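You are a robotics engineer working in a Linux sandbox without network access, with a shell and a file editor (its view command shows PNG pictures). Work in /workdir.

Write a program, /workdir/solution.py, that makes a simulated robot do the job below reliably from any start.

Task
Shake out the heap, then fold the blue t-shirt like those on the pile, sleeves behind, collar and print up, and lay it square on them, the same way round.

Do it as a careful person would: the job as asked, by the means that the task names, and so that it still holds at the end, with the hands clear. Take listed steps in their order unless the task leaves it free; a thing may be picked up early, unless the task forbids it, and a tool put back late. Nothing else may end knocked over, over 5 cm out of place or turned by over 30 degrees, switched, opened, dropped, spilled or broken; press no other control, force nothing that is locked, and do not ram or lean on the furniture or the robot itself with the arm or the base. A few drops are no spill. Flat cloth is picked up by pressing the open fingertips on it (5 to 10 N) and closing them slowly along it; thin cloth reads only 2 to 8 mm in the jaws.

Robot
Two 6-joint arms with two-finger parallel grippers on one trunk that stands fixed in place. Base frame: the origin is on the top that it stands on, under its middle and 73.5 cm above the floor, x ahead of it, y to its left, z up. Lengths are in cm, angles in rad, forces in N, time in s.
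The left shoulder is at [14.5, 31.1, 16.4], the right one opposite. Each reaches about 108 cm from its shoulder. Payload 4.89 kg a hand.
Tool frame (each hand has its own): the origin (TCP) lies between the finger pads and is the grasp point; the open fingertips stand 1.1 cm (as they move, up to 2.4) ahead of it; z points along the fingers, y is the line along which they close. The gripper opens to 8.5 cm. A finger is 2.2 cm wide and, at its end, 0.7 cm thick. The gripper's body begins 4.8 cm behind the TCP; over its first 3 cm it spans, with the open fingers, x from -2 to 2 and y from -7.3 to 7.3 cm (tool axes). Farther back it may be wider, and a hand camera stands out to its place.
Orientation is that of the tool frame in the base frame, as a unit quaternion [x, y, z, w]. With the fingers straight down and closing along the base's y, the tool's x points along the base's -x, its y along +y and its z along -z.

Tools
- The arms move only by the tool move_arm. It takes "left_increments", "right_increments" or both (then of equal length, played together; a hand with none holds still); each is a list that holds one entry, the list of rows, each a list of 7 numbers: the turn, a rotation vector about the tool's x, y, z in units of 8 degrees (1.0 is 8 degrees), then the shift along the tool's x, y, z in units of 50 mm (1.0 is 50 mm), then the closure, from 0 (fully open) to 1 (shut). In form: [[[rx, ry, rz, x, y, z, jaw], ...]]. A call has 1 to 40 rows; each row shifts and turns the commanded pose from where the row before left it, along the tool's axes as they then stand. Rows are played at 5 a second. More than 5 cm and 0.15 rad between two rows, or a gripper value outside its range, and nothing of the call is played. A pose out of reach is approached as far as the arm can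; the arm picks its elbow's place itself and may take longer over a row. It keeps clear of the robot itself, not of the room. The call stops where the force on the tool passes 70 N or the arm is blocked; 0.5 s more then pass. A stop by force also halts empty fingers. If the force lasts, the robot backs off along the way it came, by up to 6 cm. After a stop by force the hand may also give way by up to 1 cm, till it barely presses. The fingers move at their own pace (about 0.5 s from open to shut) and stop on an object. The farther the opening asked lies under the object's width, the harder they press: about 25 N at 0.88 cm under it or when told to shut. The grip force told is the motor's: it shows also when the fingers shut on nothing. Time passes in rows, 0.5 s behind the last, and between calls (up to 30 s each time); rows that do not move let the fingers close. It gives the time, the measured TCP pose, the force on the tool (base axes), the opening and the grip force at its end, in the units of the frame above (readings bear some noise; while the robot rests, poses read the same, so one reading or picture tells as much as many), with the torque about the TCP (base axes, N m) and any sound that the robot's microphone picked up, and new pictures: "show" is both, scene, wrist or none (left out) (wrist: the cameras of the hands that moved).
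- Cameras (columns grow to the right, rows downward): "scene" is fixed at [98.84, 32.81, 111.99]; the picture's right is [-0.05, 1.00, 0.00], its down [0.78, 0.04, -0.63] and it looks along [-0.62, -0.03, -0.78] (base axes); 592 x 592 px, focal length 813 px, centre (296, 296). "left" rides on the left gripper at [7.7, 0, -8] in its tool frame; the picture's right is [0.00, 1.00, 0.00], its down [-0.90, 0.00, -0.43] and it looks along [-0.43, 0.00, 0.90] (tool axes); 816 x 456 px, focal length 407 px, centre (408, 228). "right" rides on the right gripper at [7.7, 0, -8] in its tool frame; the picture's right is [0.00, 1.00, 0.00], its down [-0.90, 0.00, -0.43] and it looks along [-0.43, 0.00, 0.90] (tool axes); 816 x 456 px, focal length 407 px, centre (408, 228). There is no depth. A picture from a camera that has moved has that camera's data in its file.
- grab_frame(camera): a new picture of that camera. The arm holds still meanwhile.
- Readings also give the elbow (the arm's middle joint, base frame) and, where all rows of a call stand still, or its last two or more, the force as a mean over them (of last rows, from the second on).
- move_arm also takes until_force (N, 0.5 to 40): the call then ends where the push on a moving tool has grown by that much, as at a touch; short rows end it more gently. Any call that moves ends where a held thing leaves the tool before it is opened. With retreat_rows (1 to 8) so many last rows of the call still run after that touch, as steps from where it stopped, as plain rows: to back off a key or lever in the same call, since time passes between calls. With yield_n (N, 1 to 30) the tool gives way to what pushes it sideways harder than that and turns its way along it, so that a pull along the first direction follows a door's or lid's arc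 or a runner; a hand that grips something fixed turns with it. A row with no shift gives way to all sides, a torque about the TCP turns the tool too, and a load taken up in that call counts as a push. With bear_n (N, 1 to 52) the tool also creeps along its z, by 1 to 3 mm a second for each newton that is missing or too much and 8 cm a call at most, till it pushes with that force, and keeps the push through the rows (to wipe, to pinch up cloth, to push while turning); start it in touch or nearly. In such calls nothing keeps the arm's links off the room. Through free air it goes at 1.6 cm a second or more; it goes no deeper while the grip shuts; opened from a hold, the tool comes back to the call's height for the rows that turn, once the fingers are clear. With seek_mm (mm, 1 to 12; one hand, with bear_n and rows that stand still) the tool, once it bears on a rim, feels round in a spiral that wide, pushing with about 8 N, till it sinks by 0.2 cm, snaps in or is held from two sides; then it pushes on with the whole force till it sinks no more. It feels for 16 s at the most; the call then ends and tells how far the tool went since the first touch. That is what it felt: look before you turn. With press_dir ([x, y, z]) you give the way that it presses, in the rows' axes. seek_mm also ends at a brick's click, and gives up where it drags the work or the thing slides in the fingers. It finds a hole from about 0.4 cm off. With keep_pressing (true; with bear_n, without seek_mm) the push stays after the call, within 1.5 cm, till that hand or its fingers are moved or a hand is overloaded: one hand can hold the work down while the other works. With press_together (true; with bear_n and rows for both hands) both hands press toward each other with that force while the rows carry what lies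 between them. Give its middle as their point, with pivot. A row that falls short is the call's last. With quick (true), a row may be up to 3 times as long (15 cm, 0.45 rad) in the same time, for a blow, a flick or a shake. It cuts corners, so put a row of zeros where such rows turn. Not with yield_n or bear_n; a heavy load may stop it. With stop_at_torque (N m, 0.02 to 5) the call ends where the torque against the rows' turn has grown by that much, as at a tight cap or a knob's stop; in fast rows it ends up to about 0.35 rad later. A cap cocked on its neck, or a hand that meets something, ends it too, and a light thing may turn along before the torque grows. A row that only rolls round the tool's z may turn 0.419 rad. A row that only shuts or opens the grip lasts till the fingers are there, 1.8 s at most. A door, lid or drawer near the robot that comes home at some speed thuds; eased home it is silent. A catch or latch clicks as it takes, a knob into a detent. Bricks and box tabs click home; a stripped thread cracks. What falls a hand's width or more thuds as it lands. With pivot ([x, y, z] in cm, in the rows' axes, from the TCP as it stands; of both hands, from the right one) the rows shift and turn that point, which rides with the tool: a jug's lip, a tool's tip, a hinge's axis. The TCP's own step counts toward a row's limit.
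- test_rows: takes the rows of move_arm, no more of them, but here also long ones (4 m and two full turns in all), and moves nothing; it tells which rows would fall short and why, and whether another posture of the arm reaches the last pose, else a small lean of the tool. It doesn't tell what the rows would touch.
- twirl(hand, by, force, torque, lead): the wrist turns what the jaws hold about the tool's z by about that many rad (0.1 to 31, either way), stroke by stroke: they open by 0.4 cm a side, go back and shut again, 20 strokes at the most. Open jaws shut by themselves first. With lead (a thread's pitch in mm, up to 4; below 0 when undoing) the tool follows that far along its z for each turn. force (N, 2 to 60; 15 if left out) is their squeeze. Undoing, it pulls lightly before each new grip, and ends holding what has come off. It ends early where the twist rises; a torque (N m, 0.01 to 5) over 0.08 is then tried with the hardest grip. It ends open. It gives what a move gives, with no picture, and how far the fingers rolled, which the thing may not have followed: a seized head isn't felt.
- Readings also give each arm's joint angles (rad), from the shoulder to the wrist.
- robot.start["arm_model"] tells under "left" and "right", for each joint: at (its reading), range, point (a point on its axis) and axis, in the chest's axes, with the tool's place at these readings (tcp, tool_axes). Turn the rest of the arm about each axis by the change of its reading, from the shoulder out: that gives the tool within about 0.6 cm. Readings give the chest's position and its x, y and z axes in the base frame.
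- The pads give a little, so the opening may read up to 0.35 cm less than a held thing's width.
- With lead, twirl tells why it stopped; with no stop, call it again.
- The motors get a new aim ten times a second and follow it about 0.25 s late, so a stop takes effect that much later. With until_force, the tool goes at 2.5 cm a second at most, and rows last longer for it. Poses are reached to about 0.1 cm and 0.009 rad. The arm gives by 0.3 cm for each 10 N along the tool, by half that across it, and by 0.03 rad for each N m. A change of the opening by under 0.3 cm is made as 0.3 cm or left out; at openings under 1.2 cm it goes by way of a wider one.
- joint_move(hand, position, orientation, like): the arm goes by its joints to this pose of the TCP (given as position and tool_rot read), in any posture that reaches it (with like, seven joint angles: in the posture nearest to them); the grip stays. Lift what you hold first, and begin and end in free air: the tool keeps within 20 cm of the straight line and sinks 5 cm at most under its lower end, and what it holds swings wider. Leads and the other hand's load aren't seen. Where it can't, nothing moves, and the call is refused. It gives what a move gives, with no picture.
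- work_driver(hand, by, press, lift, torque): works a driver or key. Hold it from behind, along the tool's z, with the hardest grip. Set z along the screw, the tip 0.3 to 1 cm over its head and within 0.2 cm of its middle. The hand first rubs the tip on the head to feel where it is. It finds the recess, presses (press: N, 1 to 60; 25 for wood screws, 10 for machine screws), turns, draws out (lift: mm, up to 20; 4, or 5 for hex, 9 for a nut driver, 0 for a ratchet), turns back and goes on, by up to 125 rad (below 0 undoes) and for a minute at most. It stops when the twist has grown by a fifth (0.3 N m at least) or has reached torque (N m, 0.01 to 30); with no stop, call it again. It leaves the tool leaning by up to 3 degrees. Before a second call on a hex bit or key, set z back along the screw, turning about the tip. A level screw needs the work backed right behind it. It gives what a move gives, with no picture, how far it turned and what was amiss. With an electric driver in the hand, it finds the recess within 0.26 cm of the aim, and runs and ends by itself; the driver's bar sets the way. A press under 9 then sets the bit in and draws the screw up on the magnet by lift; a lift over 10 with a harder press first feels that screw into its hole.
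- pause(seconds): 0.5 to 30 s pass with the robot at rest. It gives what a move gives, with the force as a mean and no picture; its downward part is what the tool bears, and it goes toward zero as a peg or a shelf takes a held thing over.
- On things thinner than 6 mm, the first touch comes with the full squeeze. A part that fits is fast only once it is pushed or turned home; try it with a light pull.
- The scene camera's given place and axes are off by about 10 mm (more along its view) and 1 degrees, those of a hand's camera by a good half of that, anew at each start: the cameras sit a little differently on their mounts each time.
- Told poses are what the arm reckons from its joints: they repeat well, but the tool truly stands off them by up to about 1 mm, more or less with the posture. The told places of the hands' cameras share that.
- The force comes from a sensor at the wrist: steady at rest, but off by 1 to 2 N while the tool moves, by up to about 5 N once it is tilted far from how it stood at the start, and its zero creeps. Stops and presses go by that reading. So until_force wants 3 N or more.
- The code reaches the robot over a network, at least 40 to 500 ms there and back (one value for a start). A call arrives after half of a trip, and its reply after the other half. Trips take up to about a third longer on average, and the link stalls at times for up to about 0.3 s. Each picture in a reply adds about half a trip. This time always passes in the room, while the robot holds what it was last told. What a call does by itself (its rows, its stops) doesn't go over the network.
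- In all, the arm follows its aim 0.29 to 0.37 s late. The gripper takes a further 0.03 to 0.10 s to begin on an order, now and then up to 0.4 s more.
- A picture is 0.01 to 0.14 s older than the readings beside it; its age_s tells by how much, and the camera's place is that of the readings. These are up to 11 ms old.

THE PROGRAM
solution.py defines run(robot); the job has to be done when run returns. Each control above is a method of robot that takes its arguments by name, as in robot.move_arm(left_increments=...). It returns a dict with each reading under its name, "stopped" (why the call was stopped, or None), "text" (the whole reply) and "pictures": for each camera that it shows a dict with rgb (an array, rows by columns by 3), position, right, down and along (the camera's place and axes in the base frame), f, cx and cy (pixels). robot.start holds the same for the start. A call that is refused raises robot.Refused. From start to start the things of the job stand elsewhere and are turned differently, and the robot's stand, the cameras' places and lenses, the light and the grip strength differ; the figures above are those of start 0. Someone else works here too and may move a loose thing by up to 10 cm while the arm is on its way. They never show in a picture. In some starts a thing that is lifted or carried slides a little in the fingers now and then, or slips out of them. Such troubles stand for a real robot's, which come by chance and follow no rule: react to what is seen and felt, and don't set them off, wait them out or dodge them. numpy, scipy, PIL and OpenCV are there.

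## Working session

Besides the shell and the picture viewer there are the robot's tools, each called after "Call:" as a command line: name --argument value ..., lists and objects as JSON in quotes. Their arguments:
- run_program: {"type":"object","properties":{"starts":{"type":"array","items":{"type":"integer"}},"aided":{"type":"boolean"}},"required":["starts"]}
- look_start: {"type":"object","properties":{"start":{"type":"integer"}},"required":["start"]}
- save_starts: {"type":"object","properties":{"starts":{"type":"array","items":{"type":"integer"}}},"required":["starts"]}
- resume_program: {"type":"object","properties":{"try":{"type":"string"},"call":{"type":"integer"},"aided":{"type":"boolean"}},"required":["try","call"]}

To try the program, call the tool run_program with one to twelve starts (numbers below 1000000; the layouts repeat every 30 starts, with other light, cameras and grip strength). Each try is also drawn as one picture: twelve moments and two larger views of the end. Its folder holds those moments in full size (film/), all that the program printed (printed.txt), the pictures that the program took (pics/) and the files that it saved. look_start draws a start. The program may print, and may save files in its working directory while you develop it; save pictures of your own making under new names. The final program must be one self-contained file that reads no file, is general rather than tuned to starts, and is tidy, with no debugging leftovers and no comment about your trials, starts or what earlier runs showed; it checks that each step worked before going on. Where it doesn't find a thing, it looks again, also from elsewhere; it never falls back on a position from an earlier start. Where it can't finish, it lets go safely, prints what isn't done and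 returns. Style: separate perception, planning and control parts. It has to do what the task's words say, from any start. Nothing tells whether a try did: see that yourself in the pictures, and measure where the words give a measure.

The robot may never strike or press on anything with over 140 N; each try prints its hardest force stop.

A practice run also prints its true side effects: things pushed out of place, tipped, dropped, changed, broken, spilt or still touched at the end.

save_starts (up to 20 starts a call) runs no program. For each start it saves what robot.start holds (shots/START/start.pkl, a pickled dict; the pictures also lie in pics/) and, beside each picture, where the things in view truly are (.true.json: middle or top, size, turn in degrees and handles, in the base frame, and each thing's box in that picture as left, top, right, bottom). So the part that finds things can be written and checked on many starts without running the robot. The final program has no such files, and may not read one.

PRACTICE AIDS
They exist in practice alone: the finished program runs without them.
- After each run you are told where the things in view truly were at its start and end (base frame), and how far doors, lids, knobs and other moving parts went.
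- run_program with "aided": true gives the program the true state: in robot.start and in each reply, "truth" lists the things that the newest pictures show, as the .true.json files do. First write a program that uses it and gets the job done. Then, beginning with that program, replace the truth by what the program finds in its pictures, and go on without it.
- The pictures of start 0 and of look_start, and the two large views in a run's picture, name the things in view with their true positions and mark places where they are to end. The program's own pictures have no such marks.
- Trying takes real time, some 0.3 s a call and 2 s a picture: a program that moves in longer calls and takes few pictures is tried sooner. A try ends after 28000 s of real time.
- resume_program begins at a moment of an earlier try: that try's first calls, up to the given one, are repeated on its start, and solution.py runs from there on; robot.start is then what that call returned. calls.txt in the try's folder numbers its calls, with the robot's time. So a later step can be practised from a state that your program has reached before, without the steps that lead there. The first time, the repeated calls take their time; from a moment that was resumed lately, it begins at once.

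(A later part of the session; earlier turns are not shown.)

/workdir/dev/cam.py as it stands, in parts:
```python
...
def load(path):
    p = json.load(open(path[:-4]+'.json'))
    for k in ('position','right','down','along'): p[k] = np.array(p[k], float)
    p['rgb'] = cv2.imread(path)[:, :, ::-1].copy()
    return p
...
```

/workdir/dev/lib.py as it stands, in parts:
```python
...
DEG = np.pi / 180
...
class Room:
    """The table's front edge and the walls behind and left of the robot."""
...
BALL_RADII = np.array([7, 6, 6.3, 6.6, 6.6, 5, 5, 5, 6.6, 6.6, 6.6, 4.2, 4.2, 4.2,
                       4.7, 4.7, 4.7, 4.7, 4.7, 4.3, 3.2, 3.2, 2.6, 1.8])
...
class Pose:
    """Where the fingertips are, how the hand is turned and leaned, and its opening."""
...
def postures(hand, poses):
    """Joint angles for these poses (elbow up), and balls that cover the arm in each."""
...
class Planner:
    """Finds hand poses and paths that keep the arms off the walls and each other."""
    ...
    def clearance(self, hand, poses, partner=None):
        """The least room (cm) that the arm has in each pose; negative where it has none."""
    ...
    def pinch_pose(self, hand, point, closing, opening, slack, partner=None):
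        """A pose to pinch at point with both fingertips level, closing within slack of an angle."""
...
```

```bash
cd /workdir && cat dev/p4_ctl.py dev/dbg.py dev/cam.py dev/om.py dev/mont.py; ls runs
```

```text
# ======================================================================================
# Control: moving the hands
# ======================================================================================

CAREFUL = dict(step=4.6, turn=0.14)
BRISK = dict(step=8.0, turn=0.30)
HOVER = 13.0                         # fingertips pass over cloth and pile at this height
PRESS = 7.0                          # N, for pinching flat cloth


class Hands:
    """Plays planned paths on the robot and keeps track of what the hands do."""

    def __init__(self, robot, planner):
        self.robot, self.planner, self.readings = robot, planner, robot.start
        self.opening = {h: 0.0 if robot.start[f"{h}_width"] < 2 else robot.start[f"{h}_width"] for h in HANDS}

    def tool(self, hand):
        return np.array(self.readings[f"{hand}_position"], float), Rotation.from_quat(self.readings[f"{hand}_tool_rot"])

    def pose(self, hand):
        return Pose.of_tool(hand, *self.tool(hand), self.opening[hand])

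    def poses(self):
        return {h: self.pose(h) for h in HANDS}

    def holds(self, hand):
        return self.opening[hand] == 0 and self.readings[f"{hand}_width"] > 0.07

    def rows(self, hand, path):
        place, rotation = self.tool(hand)
        rows = []
        for pose in path:
            turn = (rotation.inv() * pose.rotation()).as_rotvec() / (8 * DEG)
            shift = rotation.inv().apply(pose.tcp() - place) / 5
            closure = np.clip(1 - pose.opening / FULL_OPENING, 0, 1)
            rows.append([float(v) for v in (*turn, *shift, closure)])
            place, rotation = pose.tcp(), pose.rotation()
        return rows

    def play(self, paths, rest=0, exact=True, **options):
        """Plays rows of poses; unless the call is meant to end early, it has to arrive."""
        paths = {h: path + path[-1:] * rest for h, path in paths.items()}
        count = len(next(iter(paths.values())))
        for start in range(0, count, 38):
            part = {h: path[start:start + 38] for h, path in paths.items()}
            rows = {h: self.rows(h, path) for h, path in part.items()}
            longest = np.abs([[np.linalg.norm(r[:3]) * 8 * DEG / 0.15, np.linalg.norm(r[3:6])]
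                              for hand_rows in rows.values() for r in hand_rows]).max()
            extra = {"quick": True} if longest > 0.995 else {}
            try:
                self.readings = self.robot.move_arm(**{f"{h}_increments": [r] for h, r in rows.items()},
                                                    **options, **extra)
            except self.robot.Refused as refusal:
                raise NoWay(str(refusal))
            for hand, path in part.items():
                self.opening[hand] = path[-1].opening
            if exact:
                for hand, path in part.items():
                    if np.linalg.norm(self.tool(hand)[0] - path[-1].tcp()) > 1.5:
                        raise Setback(f"the {hand} hand fell short ({self.readings['stopped']})")

    def move(self, *stops, pace=CAREFUL, swing=False, **options):
        self.play(self.planner.route(self.poses(), stops, swing=swing, **pace), **options)

    def travel(self, goals, rest=0):
        """Takes empty hands up, across and down to their goals, together or in turn."""
        now = self.poses()
        goals = self.planner.settle_all(goals, now)
        raised = {h: now[h].shifted(UP * max(0, HOVER - now[h].point[2])) for h in goals}
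        over = {h: g.shifted(UP * max(0, HOVER - g.point[2])) for h, g in goals.items()}
        plans = [[over]] + [[{h: over[h]} for h in order if h in goals] for order in (HANDS, HANDS[::-1])]
        plans += [[{h: resting_pose(h, now[h].opening) for h in goals}, over]]
        for plan in plans:
            stops = [raised] if any(now[h].point[2] < HOVER - 1 for h in goals) else []
            stops += plan + ([goals] if any(g.point[2] < HOVER for g in goals.values()) else [])
            try:
                paths = self.planner.route(now, stops, swing=True, **BRISK)
            except NoWay:
                continue
            return self.play(paths, rest)
        raise NoWay("no clear way for the hands")

    def untwist(self, hand):
        """Brings a wrist that stands the other way round into the usual posture."""
        if self.readings[f"{hand}_joint angles"][5] > 0:
            return
        pose = resting_pose(hand, self.opening[hand])
        joints = [float(v) for v in postures(hand, [pose])[0][0]]
        self.readings = self.robot.joint_move(hand=hand, position=[float(v) for v in pose.tcp()],
                                              orientation=[float(v) for v in pose.rotation().as_quat()],
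                                              like=joints[:2] + [0.0] + joints[2:])

    def pinch(self, grips):
        """Presses the open fingertips on the cloth and shuts them slowly along it."""
        self.travel({h: g.shifted(UP * 4) for h, g in grips.items()})
        self.move({h: g.shifted(UP * 0.5) for h, g in grips.items()}, pace=dict(step=2.0, turn=0.14), exact=False)
        paths = {h: [replace(self.pose(h), opening=w) for w in [g.opening] * 3 + list(np.linspace(g.opening, 0, 5)[1:])]
                 for h, g in grips.items()}
        self.play(paths, exact=False, bear_n=PRESS)

    def let_go(self, hands, opening=3.0):
        self.play({h: [replace(self.pose(h), opening=opening)] * 2 for h in hands}, exact=False)


def resting_pose(hand, opening=FULL_OPENING):
    """High over the table in front of the hand's own base."""
    return Pose(np.array([44.0, 32.0 if hand == "left" else -32.0, 38.0]), 0.0, np.zeros(2), opening)


# ---------------- dev only ----------------
import time, pickle
T0 = time.time(); LOG = []
def log(*a):
    LOG.append(' '.join(str(x) for x in a)); open('log.txt', 'w').write('\n'.join(LOG) + '\n')
def truth(r):
    return [t for t in r.get('truth') or [] if t['name'] == 'blue t-shirt'][0]
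class Spy:
    def __init__(s, robot): s.r = robot; s.start = robot.start; s.Refused = robot.Refused; s.n = 0; s.last = robot.start
    def __getattr__(s, name):
        def call(**kw):
            s.n += 1
            try: r = getattr(s.r, name)(**kw)
            except s.Refused as e:
                log(f'#{s.n} {name} REFUSED {e}'); raise
            s.last = r
            n = max([len(v[0]) for k, v in kw.items() if k.endswith('increments')] or [0])
            t = f"#{s.n} {name} {n} {[k for k in kw if not k.endswith('increments')]} t={r.get('time_s')} wall={time.time()-T0:.0f}"
            for h in HANDS:
                if h + '_position' in r: t += f" | {np.round(r[h+'_position'],1).tolist()} F{r[h+'_wrist_force']} w{r[h+'_width']} g{r[h+'_finger_force']}"
            if r['stopped']: t += ' STOP ' + r['stopped'][:110]
            for k in r:
                if 'short' in k: t += f' SHORT {k}: {r[k]}'
            for x in r.get('truth') or []:
                if x['name'] == 'blue t-shirt': t += f"\n      own {x['own_corners']} neck {x['neck']} open {x['lies_open']} top {x['top_z']}"
            log(t)
            return r
        return call
LAYOUTS = [[39.54, 51.25, 34.83], [37.88, 52.43, 36.03], [36.2, 53.81, 29.36], [41.82, 46.84, 30.17], [41.45, 53.22, 27.46], [43.08, 66.54, 29.38], [48.64, 53.15, 29.51], [29.21, 37.31, 31.5], [41.87, 46.5, 31.2], [45.48, 52.51, 34.99], [35.4, 43.48, 28.98], [47.32, 54.45, 37.01], [44.57, 55.38, 28.27], [33.75, 49.26, 45.0], [28.25, 38.1, 34.31], [50.67, 56.68, 32.8], [47.64, 51.76, 31.79], [28.35, 38.11, 27.07], [47.49, 55.55, 28.14], [42.41, 46.04, 33.11], [48.51, 28.17, 36.08], [29.09, 37.49, 27.18], [37.41, 46.12, 26.74], [42.64, 50.05, 32.33], [48.14, 58.32, 35.82], [47.42, 52.7, 35.81], [48.2, 59.33, 27.15], [58.59, 34.52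, 27.06], [46.04, 59.18, 30.43], [48.57, 52.84, 37.01]]
def layout(robot):
    return int(np.argmin(np.linalg.norm(np.array(LAYOUTS)-robot.start['left_position'],axis=1)))
import json, numpy as np, cv2
def load(path):
    p = json.load(open(path[:-4]+'.json'))
    for k in ('position','right','down','along'): p[k] = np.array(p[k], float)
    p['rgb'] = cv2.imread(path)[:, :, ::-1].copy()
    return p
def ray(p, u, v):
    return p['along'] + (u-p['cx'])/p['f']*p['right'] + (v-p['cy'])/p['f']*p['down']
def hit(p, u, v, axis=2, val=0.0):
    d = ray(p,u,v); return p['position'] + d*(val-p['position'][axis])/d[axis]
def ortho(p, z=0.5, x=(-5,65), y=(-20,70), s=8):
    X, Y = np.meshgrid(np.arange(x[0],x[1],1/s), np.arange(y[0],y[1],1/s), indexing='ij')
    D = np.stack([X,Y,np.full_like(X,z)],-1)-p['position']
    w = D@p['along']
    u = (D@p['right'])/w*p['f']+p['cx']; v=(D@p['down'])/w*p['f']+p['cy']
    return cv2.remap(p['rgb'], u.astype(np.float32), v.astype(np.float32), cv2.INTER_CUBIC)
def grid(im, x=(-5,65), y=(-20,70), s=8):
    im = im.copy()
    for a in range(-100,100,10):
        if x[0]<=a<x[1]:
            for b in range(-100,100,10):
                if y[0]<=b<y[1]: cv2.drawMarker(im,(int((b-y[0])*s),int((a-x[0])*s)),(255,0,0),cv2.MARKER_CROSS,5)
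            cv2.putText(im,str(a),(0,int((a-x[0])*s)+4),0,0.4,(255,255,0),1)
        if y[0]<=a<y[1]: cv2.putText(im,str(a),(int((a-y[0])*s)-6,10),0,0.4,(255,255,0),1)
    return im
#!/usr/bin/env python3
"""om.py out cols scale x0 x1 y0 y1 files : top views"""
import sys,os; sys.path.insert(0,os.path.dirname(__file__))
from cam import *
out,cols,s=sys.argv[1],int(sys.argv[2]),float(sys.argv[3]); x=tuple(map(int,sys.argv[4:6])); y=tuple(map(int,sys.argv[6:8]))
ims=[]
for f in sys.argv[8:]:
    m=grid(ortho(load(f),0.5,x,y,s),x,y,s); t=f.split('/')[-3]+' '+os.path.basename(f)[:-4]
    cv2.putText(m,t,(20,m.shape[0]-5),0,0.42,(0,0,0),3);cv2.putText(m,t,(20,m.shape[0]-5),0,0.42,(255,255,255),1); ims.append(m)
while len(ims)%cols: ims.append(ims[0]*0)
cv2.imwrite(out,np.vstack([np.hstack(ims[i:i+cols]) for i in range(0,len(ims),cols)])[:,:,::-1])
#!/usr/bin/env python3
"""mont.py out cols width files..."""
import sys, cv2, numpy as np, os
out, cols, w = sys.argv[1], int(sys.argv[2]), int(sys.argv[3])
ims=[]
for f in sys.argv[4:]:
    m=cv2.imread(f); h=int(m.shape[0]*w/m.shape[1]); m=cv2.resize(m,(w,h),interpolation=cv2.INTER_AREA)
    cv2.putText(m,os.path.basename(f)[:-4],(3,13),0,0.42,(0,0,0),3);cv2.putText(m,os.path.basename(f)[:-4],(3,13),0,0.42,(255,255,255),1); ims.append(m)
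rows=[]
for i in range(0,len(ims),cols):
    r=ims[i:i+cols]; H=max(m.shape[0] for m in r); R=np.zeros((H,cols*w,3),np.uint8)
    for k,m in enumerate(r): R[:m.shape[0],k*w:(k+1)*w]=m
    rows.append(R)
cv2.imwrite(out,np.vstack(rows))
002_start1
004_start0
005_start0
006_start0
006_start2
006_start20
006_start27
007_start2
007_start6
008_start2
009_start1
009_start10
009_start11
009_start13
009_start15
009_start16
009_start2
009_start5
009_start6
009_start7
009_start8
009_start9
```

View /workdir/start0/pics/000_scene.png

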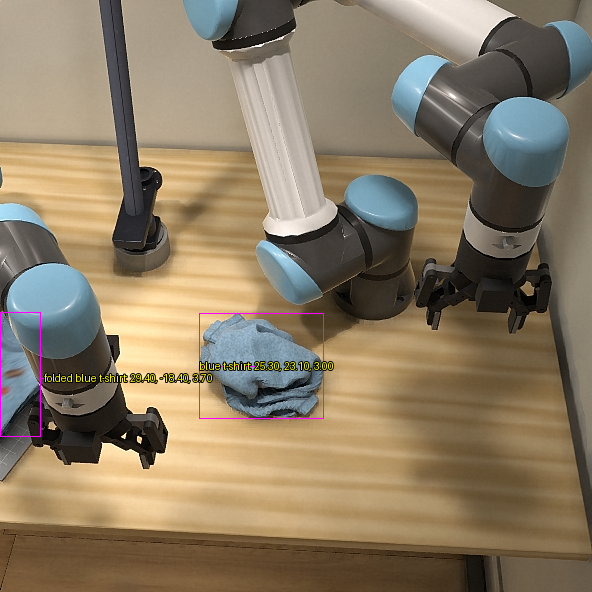

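```bash
cd /workdir && cat dev/base0.py; cat runs/009_start2/calls.txt | head -50; ls runs/009_start2/pics; cat runs/009_start2/log.txt | cut -c1-260; python3 -c "
import json;print(json.dumps(json.load(open('start0/pics/000_scene.true.json')) if __import__('os').path.exists('start0/pics/000_scene.true.json') else '',indent=0)[:100])"; ls shots/0 shots/0/pics
```

```text
import numpy as np, cv2, pickle, time
from scipy.spatial.transform import Rotation as Rot, Slerp

DOWN = Rot.from_quat([0, 1, 0, 0])
def tool(yaw=0.0, lean=0.0, roll=0.0):
    """fingers down, turned about base z by yaw (deg), then leaned about tool y, rolled about tool x"""
    return Rot.from_euler('z', yaw, degrees=True) * DOWN * Rot.from_euler('y', lean, degrees=True) * Rot.from_euler('x', roll, degrees=True)

class Ctl:
    def __init__(s, robot):
        s.r = robot; s.last = robot.start
        s.jaw = {h: (0.0 if robot.start[h+'_width'] > 8 else (1.0 if robot.start[h+'_finger_force']>3 else 1-robot.start[h+'_width']/8.5)) for h in ('left','right')}
        s.n = 0
    def pose(s, h):
        return np.array(s.last[h+'_position'], float), Rot.from_quat(s.last[h+'_tool_rot'])
    def rows(s, h, path):
        p, R = s.pose(h); out = []
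        for q, Q, j in path:
            d = R.inv().apply(np.asarray(q) - p) / 5.0
            w = (R.inv() * Q).as_rotvec() / np.radians(8)
            out.append([float(v) for v in (*w, *d, j)])
            p, R = np.asarray(q, float), Q
        return out
    def play(s, paths, **kw):
        n = len(next(iter(paths.values())))
        for a in range(0, n, 40):
            args = {h+'_increments': [s.rows(h, P[a:a+40])] for h, P in paths.items()}
            k = dict(kw)
            if a+40 < n: k.pop('show', None)
            s.last = s.r.move_arm(**args, **k)
            for h, P in paths.items(): s.jaw[h] = P[a:a+40][-1][2]
            if s.last['stopped']:
                print('STOPPED', s.last['stopped']); break
        return s.last
    def go(s, step=4.0, hold=0, **kw):
        goals = {h: kw.pop(h) for h in ('left','right') if h in kw}
        n = 1; G = {}
        for h, g in goals.items():
            p, R = s.pose(h)
            q = p if g[0] is None else np.asarray(g[0], float)
            Q = R if len(g) < 2 or g[1] is None else g[1]
            j = s.jaw[h] if len(g) < 3 else g[2]
            G[h] = (p, R, q, Q, j)
            n = max(n, int(np.ceil(np.linalg.norm(q-p)/step)), int(np.ceil((R.inv()*Q).magnitude()/0.14)))
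        paths = {}
        for h, (p, R, q, Q, j) in G.items():
            w = (R.inv()*Q).as_rotvec()
            paths[h] = [(p+(q-p)*t, R*Rot.from_rotvec(w*t), j) for t in list(np.arange(1, n+1)/n)+[1.0]*hold]
        return s.play(paths, **kw)
    def shot(s, cam):
        r = s.r.grab_frame(camera=cam)
        return r['pictures'][cam]
def brief(r, tag='', own=True):
    s = f"{tag} t={r.get('time_s')} wall={time.time()-T0:.0f}"
    for h in ('left','right'):
        if h+'_position' in r:
            s += f" | {h[0].upper()} {r[h+'_position']} F{r[h+'_wrist_force']} w{r[h+'_width']} g{r[h+'_finger_force']}"
    for t in r.get('truth', []) or []:
        if own and t['name'] == 'blue t-shirt':
            s += f"\n      own {t['own_corners']} neck {t['neck']} open {t['lies_open']} top {t['top_z']}"
    LOG.append(s+' '+(r['stopped'] or '')); open('log.txt','w').write('\n'.join(LOG))
T0 = time.time(); LOG = []
def look_at(eye, target, up=(0,0,1), flip=False):
    """tool pose that puts the hand camera at eye, looking at target, picture's up toward up"""
    a = np.array(target,float)-eye; a/=np.linalg.norm(a)
    r = np.cross(a, up); r/=np.linalg.norm(r); d = np.cross(a, r)
    C = np.column_stack([r,d,a])
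    Ct = np.column_stack([[0,1,0],[-0.9027,0,-0.4302],[-0.4302,0,0.9027]])
    R = Rot.from_matrix(C@Ct.T)
    return np.array(eye)-R.apply([7.7,0,-8]), R
def ik(h, p, R):
    """joint angles and the points shoulder, elbow, wrist1, wrist2 (elbow up, usual wrist), or None"""
    sg = 1 if h == 'right' else -1
    M = np.diag([1, sg, 1.0])
    T = R.as_matrix(); z = M @ T[:, 2]; x = M @ T[:, 0]
    B = np.array([6, -42, 16.4]); W = M @ np.asarray(p, float) - 24.2*z - B
    r = np.hypot(W[0], W[1])
    if r < 14: return None
    pan = np.arctan2(W[1], W[0]) - np.arcsin(13.4/r)
    a = np.array([np.cos(pan), np.sin(pan), 0]); n = np.array([-a[1], a[0], 0]); up = np.array([0, 0, 1.0])
    u = np.cross(z, n); u /= np.linalg.norm(u)+1e-9
    V = W - 10*u; d = np.hypot(V@a, V[2])
    c = (d*d-42.5**2-39.2**2)/(2*42.5*39.2)
    if abs(c) > 1: return None
    el = np.arccos(c); lift = np.arctan2(V@a, V[2]) - np.arctan2(39.2*np.sin(el), 42.5+39.2*np.cos(el))
    w1 = lift+el-np.arctan2(-u[2], u@a)
    w2 = np.arccos(np.clip(z@n, -1, 1))
    w3 = np.arctan2(np.cross(-u, x)@z, -u@x)
    E = 42.5*(np.sin(lift)*a+np.cos(lift)*up)
    return np.array([pan, lift, el, w1, w2, w3]), [M@(B+q) for q in (13.8*n, E+0.7*n, V-12.7*n, W)]
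def tip_ahead(w):
    s = -0.094 + w/11.43
    return 1.1 + 5.715*(np.sqrt(1-s*s) - 0.76)
def shirt(r):
    return [t for t in r['truth'] if t['name']=='blue t-shirt'][0]
def pinch(c, goals, bite=4.5):
    """goals: hand -> (xy, yaw)"""
    j0 = 1-bite/8.5
    brief(c.go(step=4.9, **{h: ([g[0][0], g[0][1], 12], tool(g[1]), j0) for h, g in goals.items()}), 'above')
    brief(c.go(step=4.0, **{h: ([g[0][0], g[0][1], tip_ahead(bite)+0.9], tool(g[1]), j0) for h, g in goals.items()}), 'near')
    paths = {h: [(*c.pose(h), j0)]*5 + [(*c.pose(h), j) for j in np.linspace(j0, 1, 6)[1:]] for h in goals}
    brief(c.play(paths, bear_n=7), 'pinch')
def clearance(h, p, R, back=-22.0, side=53.0):
    s = ik(h, p, R)
    if s is None: return -99, 'reach'
    q, (S, E, W1, W2) = s
    lo = np.array([-2.9,-1.6,0.15,-1.1,0.2,-3.0]); hi = np.array([2.9,1.9,2.8,4.7,2.9,3.0])
    if (q<lo).any() or (q>hi).any(): return -50, f'joint {q.round(2)}'
    n = (S-[6, -42 if h=='right' else 42, 16.4])/13.8
    pts = [(E-5*n,6),(E+19*n,6),(W1-4*n,4.5),(W1+12.7*n,4.5),(W2-5*R.apply([0,0,1]),4.5),(p+R.apply([8,0,-9]),3),(p+R.apply([0,5,-6]),2.5),(p+R.apply([0,-5,-6]),2.5)]
    best=(99,'')
    for i,(a,r) in enumerate(pts):
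        best=min(best,(a[0]-back-r,f'back{i}'),(side-a[1]-r,f'side{i}'),(a[2]-r,f'table{i}'))
    return best
_play = Ctl.play
def play(s, paths, **kw):
    for h,P in paths.items():
        w = min(clearance(h,np.asarray(q,float),Q,*getattr(s,'walls',(-27,73))) for q,Q,j in P)
        if w[0] < 1: print('WARN', h, w)
    return _play(s, paths, **kw)
Ctl.play = play
def aim(heading, dip, roll=0.0):
    """fingers toward heading (deg from +x), dip below level (90 = straight down); camera on top at roll 0"""
    return tool(heading+180, 90-dip)*Rot.from_euler('z', roll, degrees=True)
LAYOUTS = [[39.54, 51.25, 34.83], [37.88, 52.43, 36.03], [36.2, 53.81, 29.36], [41.82, 46.84, 30.17], [41.45, 53.22, 27.46], [43.08, 66.54, 29.38], [48.64, 53.15, 29.51], [29.21, 37.31, 31.5], [41.87, 46.5, 31.2], [45.48, 52.51, 34.99], [35.4, 43.48, 28.98], [47.32, 54.45, 37.01], [44.57, 55.38, 28.27], [33.75, 49.26, 45.0], [28.25, 38.1, 34.31], [50.67, 56.68, 32.8], [47.64, 51.76, 31.79], [28.35, 38.11, 27.07], [47.49, 55.55, 28.14], [42.41, 46.04, 33.11], [48.51, 28.17, 36.08], [29.09, 37.49, 27.18], [37.41, 46.12, 26.74], [42.64, 50.05, 32.33], [48.14, 58.32, 35.82], [47.42, 52.7, 35.81], [48.2, 59.33, 27.15], [58.59, 34.52, 27.06], [46.04, 59.18, 30.43], [48.57, 52.84, 37.01]]
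def layout(robot):
    return int(np.argmin(np.linalg.norm(np.array(LAYOUTS)-robot.start['left_position'],axis=1)))
def shake(c, hands, offs):
    paths = {h: [(c.pose(h)[0]+o, c.pose(h)[1], c.jaw[h]) for o in np.array(offs, float)] for h in hands}
    return c.play(paths, quick=True)
def via(c, pts, step=4.0, **kw):
    """pts: list of dict hand->(p,R[,jaw]); one call"""
    hands = list(pts[0]); paths = {h: [] for h in hands}; cur = {h: (*c.pose(h), c.jaw[h]) for h in hands}
    for g in pts:
        st = g.get('step', step)
        n = max(1, *[int(np.ceil(max(np.linalg.norm(np.array(g[h][0])-cur[h][0])/st, (cur[h][1].inv()*g[h][1]).magnitude()/0.14))) for h in hands])
        for h in hands:
            p, R, j = cur[h]; q = np.array(g[h][0], float); Q = g[h][1]; j = g[h][2] if len(g[h]) > 2 else j
            w = (R.inv()*Q).as_rotvec()
            paths[h] += [(p+(q-p)*t, R*Rot.from_rotvec(w*t), j) for t in np.arange(1, n+1)/n]
            cur[h] = (q, Q, j)
    return c.play(paths, **kw)
1 2.7 s move_arm
2 3.9 s move_arm
3 5.2 s move_arm
4 9.1 s move_arm
5 12.4 s move_arm
6 14.6 s move_arm
7 16.4 s move_arm
8 20.0 s move_arm
9 21.6 s move_arm
10 24.0 s move_arm
11 27.9 s move_arm
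12 28.7 s move_arm
13 30.9 s move_arm
14 32.2 s move_arm
15 36.1 s move_arm
16 37.7 s move_arm
17 41.5 s move_arm
000_left.json
000_left.png
000_right.json
000_right.png
000_scene.json
000_scene.png
009_left.json
009_left.png
009_right.json
009_right.png
018_scene.json
018_scene.png
022_left.json
022_left.png
022_right.json
022_right.png
 t=2.7 wall=5 | L [32.89, 28.45, 24.98] F[-0.4, -0.4, 0.1] w8.5 g0.1 | R [36.01, -4.98, 35.01] F[3.3, -5.4, -0.4] w5.53 g0.1
      own [[23.5, 17.8, 0.2], [22.9, 23.3, 0.1], [32.9, 28.5, 0.1], [15.2, 18.9, 0.1]] neck [25.4, 33.5, 0.4] open 0.2 top 9.8 
above t=3.9 wall=7 | L [32.84, 28.44, 11.99] F[0.3, 0.0, 0.4] w3.53 g0.0 | R [35.99, -4.98, 35.01] F[3.1, -5.5, -0.4] w5.53 g0.0
      own [[23.5, 17.8, 0.2], [22.9, 23.3, 0.1], [32.9, 28.5, 0.1], [15.2, 18.9, 0.1]] neck [25.4, 33.5, 0.4] open 0.2 top 9.8 
near t=5.2 wall=13 | L [33.08, 28.51, 3.28] F[0.0, -0.4, 0.1] w3.53 g0.1 | R [35.99, -4.99, 35.01] F[3.0, -5.3, -0.3] w5.53 g0.2
      own [[23.5, 17.8, 0.2], [22.9, 23.3, 0.1], [32.9, 28.5, 0.1], [15.2, 18.9, 0.1]] neck [25.4, 33.5, 0.4] open 0.2 top 9.7 
pinch t=9.1 wall=69 | L [33.05, 28.5, 2.64] F[-0.9, -0.6, 4.9] w0.24 g30.2 | R [35.99, -4.98, 35.01] F[2.8, -5.5, -0.1] w5.53 g0.1
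      own [[23.6, 17.8, 0.2], [23.4, 23.5, 0.2], [32.9, 29.2, 0.1], [15.2, 18.9, 0.1]] neck [25.5, 33.7, 0.4] open 0.2 top 9.2 
lift t=12.4 wall=121 | L [39.82, 24.09, 61.86] F[0.0, 0.3, -1.1] w0.24 g30.1 | R [35.99, -4.98, 35.0] F[3.1, -5.6, -0.3] w5.53 g0.1
      own [[33.3, 20.4, 11.1], [36.4, 18.4, 25.9], [40.6, 23.9, 59.3], [42.9, 24.0, 12.3]] neck [38.7, 18.8, 35.7] open 0.09 top 61.4 
shake t=14.6 wall=144 | L [39.78, 24.06, 61.84] F[-0.1, 0.0, -0.7] w0.24 g29.6 | R [36.04, -5.04, 34.99] F[2.7, -6.0, -0.5] w5.53 g0.0
      own [[32.5, 22.0, 10.2], [36.4, 18.8, 25.6], [40.6, 23.9, 59.3], [41.4, 26.2, 11.4]] neck [38.5, 17.9, 35.4] open 0.09 top 61.4 
high t=16.4 wall=160 | L [40.01, 24.01, 70.05] F[0.3, 0.2, -1.1] w0.24 g29.8 | R [27.9, 2.05, 31.97] F[3.8, -6.1, -0.8] w5.53 g0.1
      own [[36.0, 25.9, 17.9], [36.0, 21.0, 33.5], [41.4, 23.6, 67.8], [45.0, 23.6, 19.9]] neck [37.1, 19.8, 44.1] open 0.08 top 69.7 
 t=20.0 wall=183 | L [40.04, 24.01, 70.01] F[0.2, -0.1, -1.2] w0.24 g30.6 | R [44.69, 23.22, 21.05] F[4.1, -6.3, -1.5] w5.53 g0.2
      own [[37.2, 25.1, 18.5], [36.1, 20.0, 33.6], [41.4, 23.6, 67.7], [44.8, 23.6, 19.9]] neck [37.4, 19.6, 44.0] open 0.08 top 69.7 
grab t=21.6 wall=195 | L [40.03, 24.0, 70.0] F[0.2, -0.1, -1.1] w0.24 g29.6 | R [44.81, 23.23, 21.02] F[4.3, -6.6, -1.2] w0.24 g29.7
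      own [[38.5, 24.5, 18.0], [36.5, 20.4, 33.5], [41.4, 23.6, 67.7], [45.2, 24.2, 20.1]] neck [37.6, 19.7, 44.0] open 0.08 top 69.7 
level t=24.0 wall=219 | L [36.02, 50.05, 52.05] F[-0.1, -0.7, -0.3] w0.24 g29.3 | R [35.99, 12.01, 52.04] F[3.0, -4.3, -2.2] w0.24 g29.8
      own [[35.5, 13.5, 19.9], [32.3, 44.0, 17.3], [35.8, 50.7, 49.4], [35.9, 12.3, 50.7]] neck [29.8, 29.9, 41.3] open 0.24 top 54.2 
taut t=27.9 wall=255 | L [36.04, 58.05, 52.08] F[0.1, -1.7, 0.0] w0.24 g30.4 | R [36.0, 12.04, 52.0] F[3.0, -3.7, -2.1] w0.24 g29.9
      own [[36.7, 19.6, 20.5], [37.1, 49.8, 19.6], [35.8, 58.7, 49.5], [36.0, 12.3, 50.6]] neck [33.3, 34.8, 44.7] open 0.17 top 53.7 
shake t=30.9 wall=293 | L [36.06, 56.48, 52.05] F[0.0, -0.7, -0.3] w0.24 g29.8 | R [36.01, 12.04, 52.01] F[2.9, -3.6, -1.4] w0.24 g29.7
      own [[38.8, 19.5, 19.8], [26.5, 46.5, 19.7], [35.7, 57.1, 49.5], [36.0, 12.3, 50.7]] neck [31.5, 33.7, 43.2] open 0.21 top 53.4 
 t=32.2 wall=305 | L [36.06, 56.49, 52.06] F[-0.1, -0.8, -0.1] w0.24 g30.0 | R [36.04, 12.05, 52.0] F[2.5, -3.6, -1.5] w0.24 g29.0
      own [[34.8, 18.3, 19.7], [36.5, 49.3, 18.1], [35.7, 57.2, 49.5], [36.0, 12.3, 50.6]] neck [32.5, 33.7, 42.7] open 0.17 top 53.4 
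lay t=36.1 wall=348 | L [50.16, 56.47, 4.15] F[-0.1, 0.2, 0.5] w0.24 g29.3 | R [49.97, 11.87, 4.0] F[1.5, -2.3, -1.4] w0.24 g29.6
      own [[31.6, 20.6, 0.3], [32.1, 48.3, 0.1], [49.8, 57.1, 1.6], [49.8, 11.8, 2.6]] neck [41.9, 33.9, 0.6] open 0.57 top 5.1 
 t=37.7 wall=365 | L [50.18, 56.49, 4.14] F[-0.3, -0.2, 0.1] w5.08 g0.1 | R [49.94, 11.87, 3.98] F[1.6, -2.4, -1.1] w5.11 g0.1
      own [[31.6, 20.6, 0.3], [32.1, 48.3, 0.1], [49.1, 57.0, 1.6], [51.0, 11.6, 1.7]] neck [41.9, 33.9, 0.6] open 0.58 top 3.3 
end t=41.5 wall=382 | L [42.06, 36.07, 52.07] F[-0.1, -0.5, 1.0] w8.5 g0.0 | R [42.09, -10.05, 52.13] F[1.5, 1.0, -0.8] w8.5 g0.3
      own [[31.6, 20.6, 0.3], [32.1, 48.3, 0.1], [49.6, 57.1, 1.1], [51.0, 11.6, 1.7]] neck [41.9, 33.9, 0.6] open 0.58 top 3.3 
""
shots/0:
pics
start.pkl

shots/0/pics:
000_left.json
000_left.png
000_left.true.json
000_right.json
000_right.png
000_right.true.json
000_scene.json
000_scene.png
000_scene.true.json
```

```bash
cd /workdir && python3 dev/om.py /tmp/a.png 4 5 5 60 -5 75 $(for d in runs/009_*; do ls $d/pics/*_left.png | tail -1; done); python3 dev/om.py /tmp/b.png 1 14 10 55 -45 5 runs/009_start2/pics/022_right.png; cat shots/0/pics/000_scene.true.json
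```

```text
{"time_s": 0.0, "things": [{"name": "blue t-shirt", "centre": [25.3, 23.1, 3.0], "corners": [[34.1, 24.5, 0.9], [25.4, 33.9, 1.1], [13.9, 19.1, 0.8], [23.5, 13.6, 0.3]], "top_z": 9.8, "own_corners": [[24.5, 30.2, 0.2], [25.1, 24.7, 0.1], [15.1, 19.5, 0.1], [32.8, 29.1, 0.1]], "lies_open": 0.2, "neck": [22.6, 14.5, 0.4], "box": [199, 313, 323, 418]}, {"name": "folded blue t-shirt", "centre": [29.4, -18.4, 3.7], "size": [18.9, 22.9, 2.1], "yaw": 68.0, "tilt": 0, "foot_top_z": [2.7, 4.8], "box": [0, 312, 40, 436]}]}
```

View /tmp/a.png

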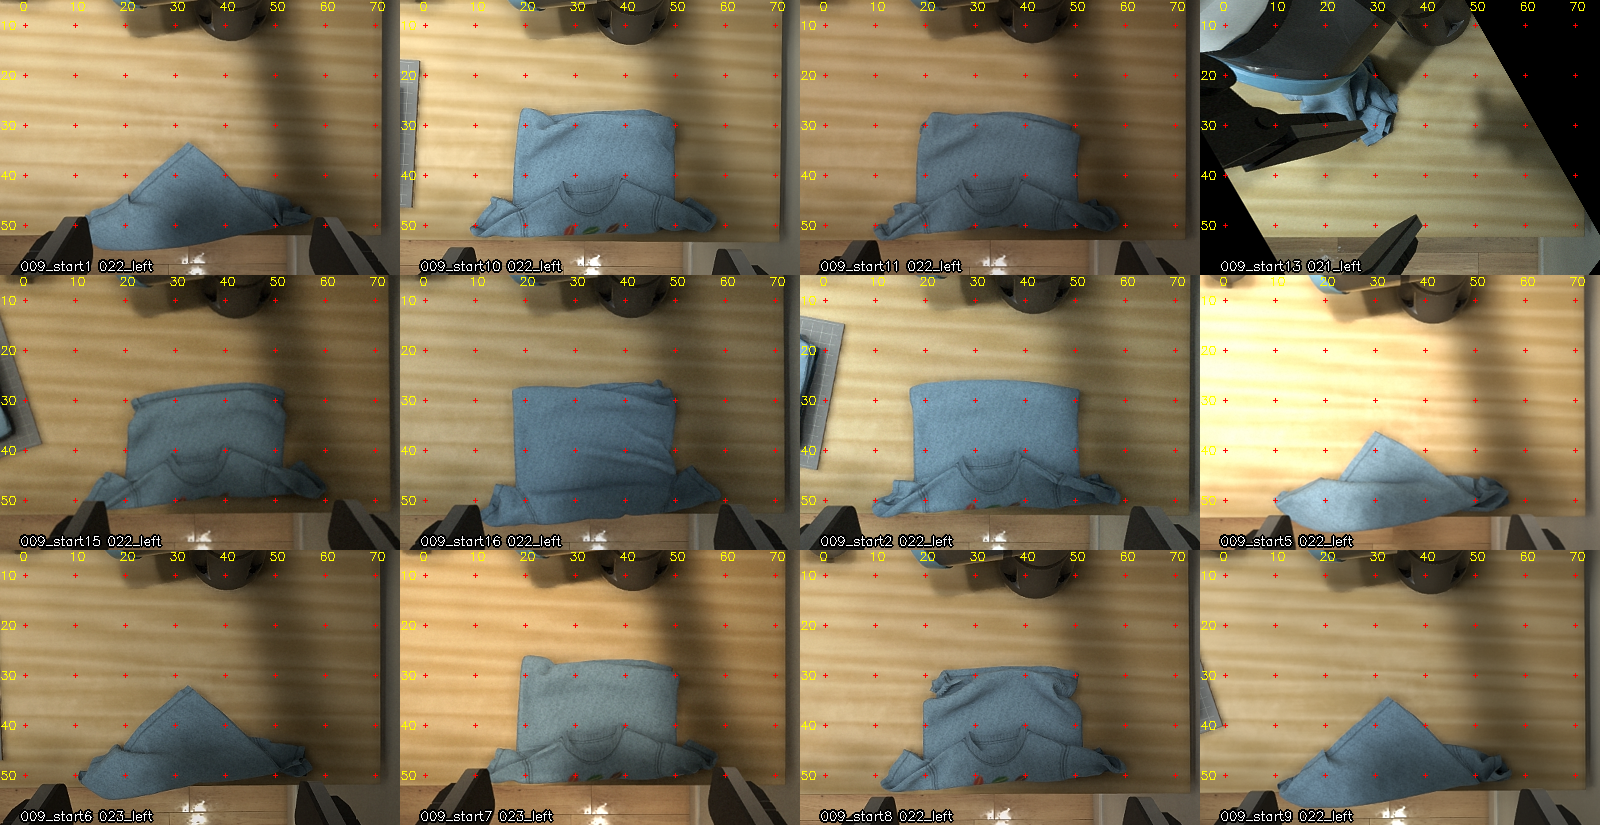

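View /tmp/b.png

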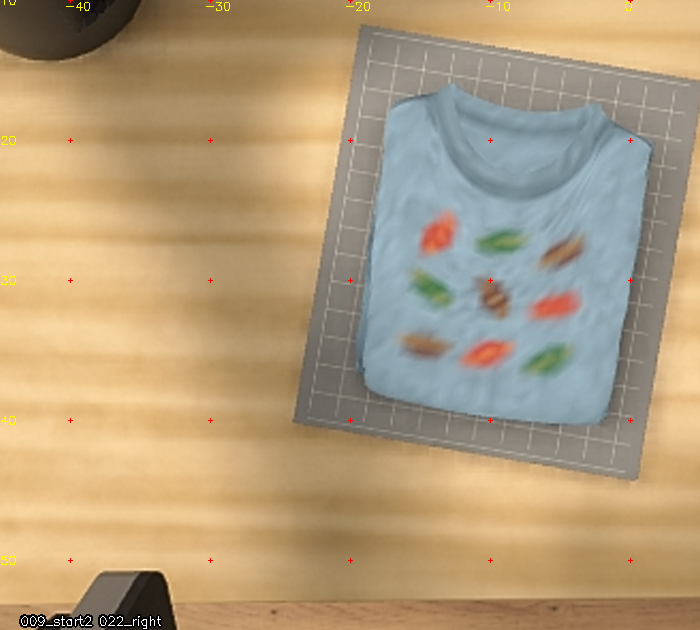

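```bash
cd /workdir && cat > /tmp/t1.py <<'E'
import sys; sys.path.insert(0,'dev')
from lib import *
P=Planner(Room(52.5,73,-28))
print('pinch L')
for y in (40,45,50,55):
    for x in (16,19,22,26,30):
        s=f'{x},{y}: '
        for slack in (0,30*DEG,90*DEG):
            try:
                p,c=P.pinch_pose('left',np.array([x,y,0.]),0,3.5,slack); s+=f' yaw{p.yaw/DEG:.0f} lean{np.round(p.lean/DEG)} c{c:.1f} |'
            except NoWay: s+=' -- |'
        print(s)
print('lay start L: min housing x')
for x,y,z in [(16,50,35),(19,50,35),(19,45,35),(19,55,35),(22,55,35),(19,50,45)]:
    best=[]
    for a in range(-70,30,10):
        for b in range(-60,61,10):
            for yaw in (90,-90):
                p=Pose(np.array([x,y,z],float),yaw*DEG,np.array([a,b])*DEG,0)
                if np.hypot(a,b)>75: continue
                c=P.clearance('left',[p])[0]
                if c>1:
                    B=postures('left',[p])[1][0]; best.append((round((B[3:6,0]+BALL_RADII[3:6]).max()+0.05*np.hypot(a,b),1),round((B[3:6,0]+BALL_RADII[3:6]).max(),1),a,b,yaw,round(c,1)))
    print(x,y,z,sorted(best)[:3])
E
python3 /tmp/t1.py
```

```text
pinch L
16,40:  -- | -- | yaw135 lean[-28.  28.] c3.6 |
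19,40:  -- | yaw120 lean[-20.  35.] c3.0 | yaw120 lean[-20.  35.] c3.0 |
22,40:  -- | yaw-60 lean[-20.  35.] c2.5 | yaw-60 lean[-20.  35.] c2.5 |
26,40:  yaw-90 lean[  0. -40.] c2.6 | yaw60 lean[-20. -35.] c2.0 | yaw60 lean[-20. -35.] c2.0 |
30,40:  yaw90 lean[  0. -40.] c1.6 | yaw75 lean[ -8. -29.] c1.5 | yaw75 lean[ -8. -29.] c1.5 |
16,45:  -- | -- | yaw225 lean[-28. -28.] c3.3 |
19,45:  -- | -- | yaw30 lean[-35. -20.] c3.1 |
22,45:  -- | yaw60 lean[-20. -35.] c2.4 | yaw60 lean[-20. -35.] c2.4 |
26,45:  yaw-90 lean[  0. -30.] c2.1 | yaw75 lean[-10. -39.] c1.6 | yaw75 lean[-10. -39.] c1.6 |
30,45:  yaw90 lean[  0. -30.] c1.2 | yaw90 lean[  0. -30.] c1.2 | yaw90 lean[  0. -30.] c1.2 |
16,50:  -- | yaw60 lean[-20. -35.] c2.8 | yaw45 lean[-28. -28.] c2.6 |
19,50:  -- | yaw60 lean[-20. -35.] c2.0 | yaw60 lean[-20. -35.] c2.0 |
22,50:  yaw90 lean[ -0. -40.] c2.5 | yaw60 lean[-15. -26.] c1.8 | yaw60 lean[-15. -26.] c1.8 |
26,50:  yaw90 lean[ -0. -30.] c1.2 | yaw90 lean[ -0. -30.] c1.2 | yaw90 lean[ -0. -30.] c1.2 |
30,50:  yaw90 lean[ -0. -20.] c0.8 | yaw90 lean[ -0. -20.] c0.8 | yaw90 lean[ -0. -20.] c0.8 |
16,55:  -- | yaw60 lean[-15. -26.] c2.5 | yaw45 lean[-21. -21.] c2.3 |
19,55:  -- | yaw60 lean[-10. -17.] c2.0 | yaw60 lean[-10. -17.] c2.0 |
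22,55:  yaw90 lean[ -0. -20.] c1.3 | yaw75 lean[ -5. -19.] c1.2 | yaw75 lean[ -5. -19.] c1.2 |
26,55:  yaw90 lean[ -0. -20.] c0.7 | yaw90 lean[ -0. -20.] c0.7 | yaw90 lean[ -0. -20.] c0.7 |
30,55:  yaw90 lean[ -0. -10.] c0.6 | yaw90 lean[ -0. -10.] c0.6 | yaw90 lean[ -0. -10.] c0.6 |
lay start L: min housing x
16 50 35 [(np.float64(15.7), np.float64(12.4), -30, 60, -90, np.float64(2.4)), (np.float64(15.7), np.float64(12.4), -30, 60, 90, np.float64(2.4)), (np.float64(16.5), np.float64(12.9), -40, 60, -90, np.float64(6.9))]
19 50 35 [(np.float64(15.8), np.float64(12.4), -30, 60, -90, np.float64(5.3)), (np.float64(15.8), np.float64(12.4), -30, 60, 90, np.float64(5.3)), (np.float64(16.4), np.float64(12.8), -40, 60, -90, np.float64(7.0))]
19 45 35 [(np.float64(13.1), np.float64(10.0), -20, 60, -90, np.float64(3.0)), (np.float64(13.1), np.float64(10.0), -20, 60, 90, np.float64(3.0)), (np.float64(13.7), np.float64(11.0), -20, 50, -90, np.float64(1.5))]
19 55 35 [(np.float64(19.0), np.float64(15.7), -30, 60, -90, np.float64(1.7)), (np.float64(19.0), np.float64(15.7), -30, 60, 90, np.float64(1.7)), (np.float64(19.4), np.float64(15.8), -40, 60, -90, np.float64(3.9))]
22 55 35 [(np.float64(18.7), np.float64(15.3), -30, 60, -90, np.float64(3.9)), (np.float64(18.7), np.float64(15.3), -30, 60, 90, np.float64(3.9)), (np.float64(19.1), np.float64(15.5), -40, 60, -90, np.float64(4.2))]
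19 50 45 [(np.float64(15.3), np.float64(12.1), -20, 60, -90, np.float64(2.3)), (np.float64(15.3), np.float64(12.1), -20, 60, 90, np.float64(2.3)), (np.float64(15.8), np.float64(12.4), -30, 60, -90, np.float64(6.4))]
```

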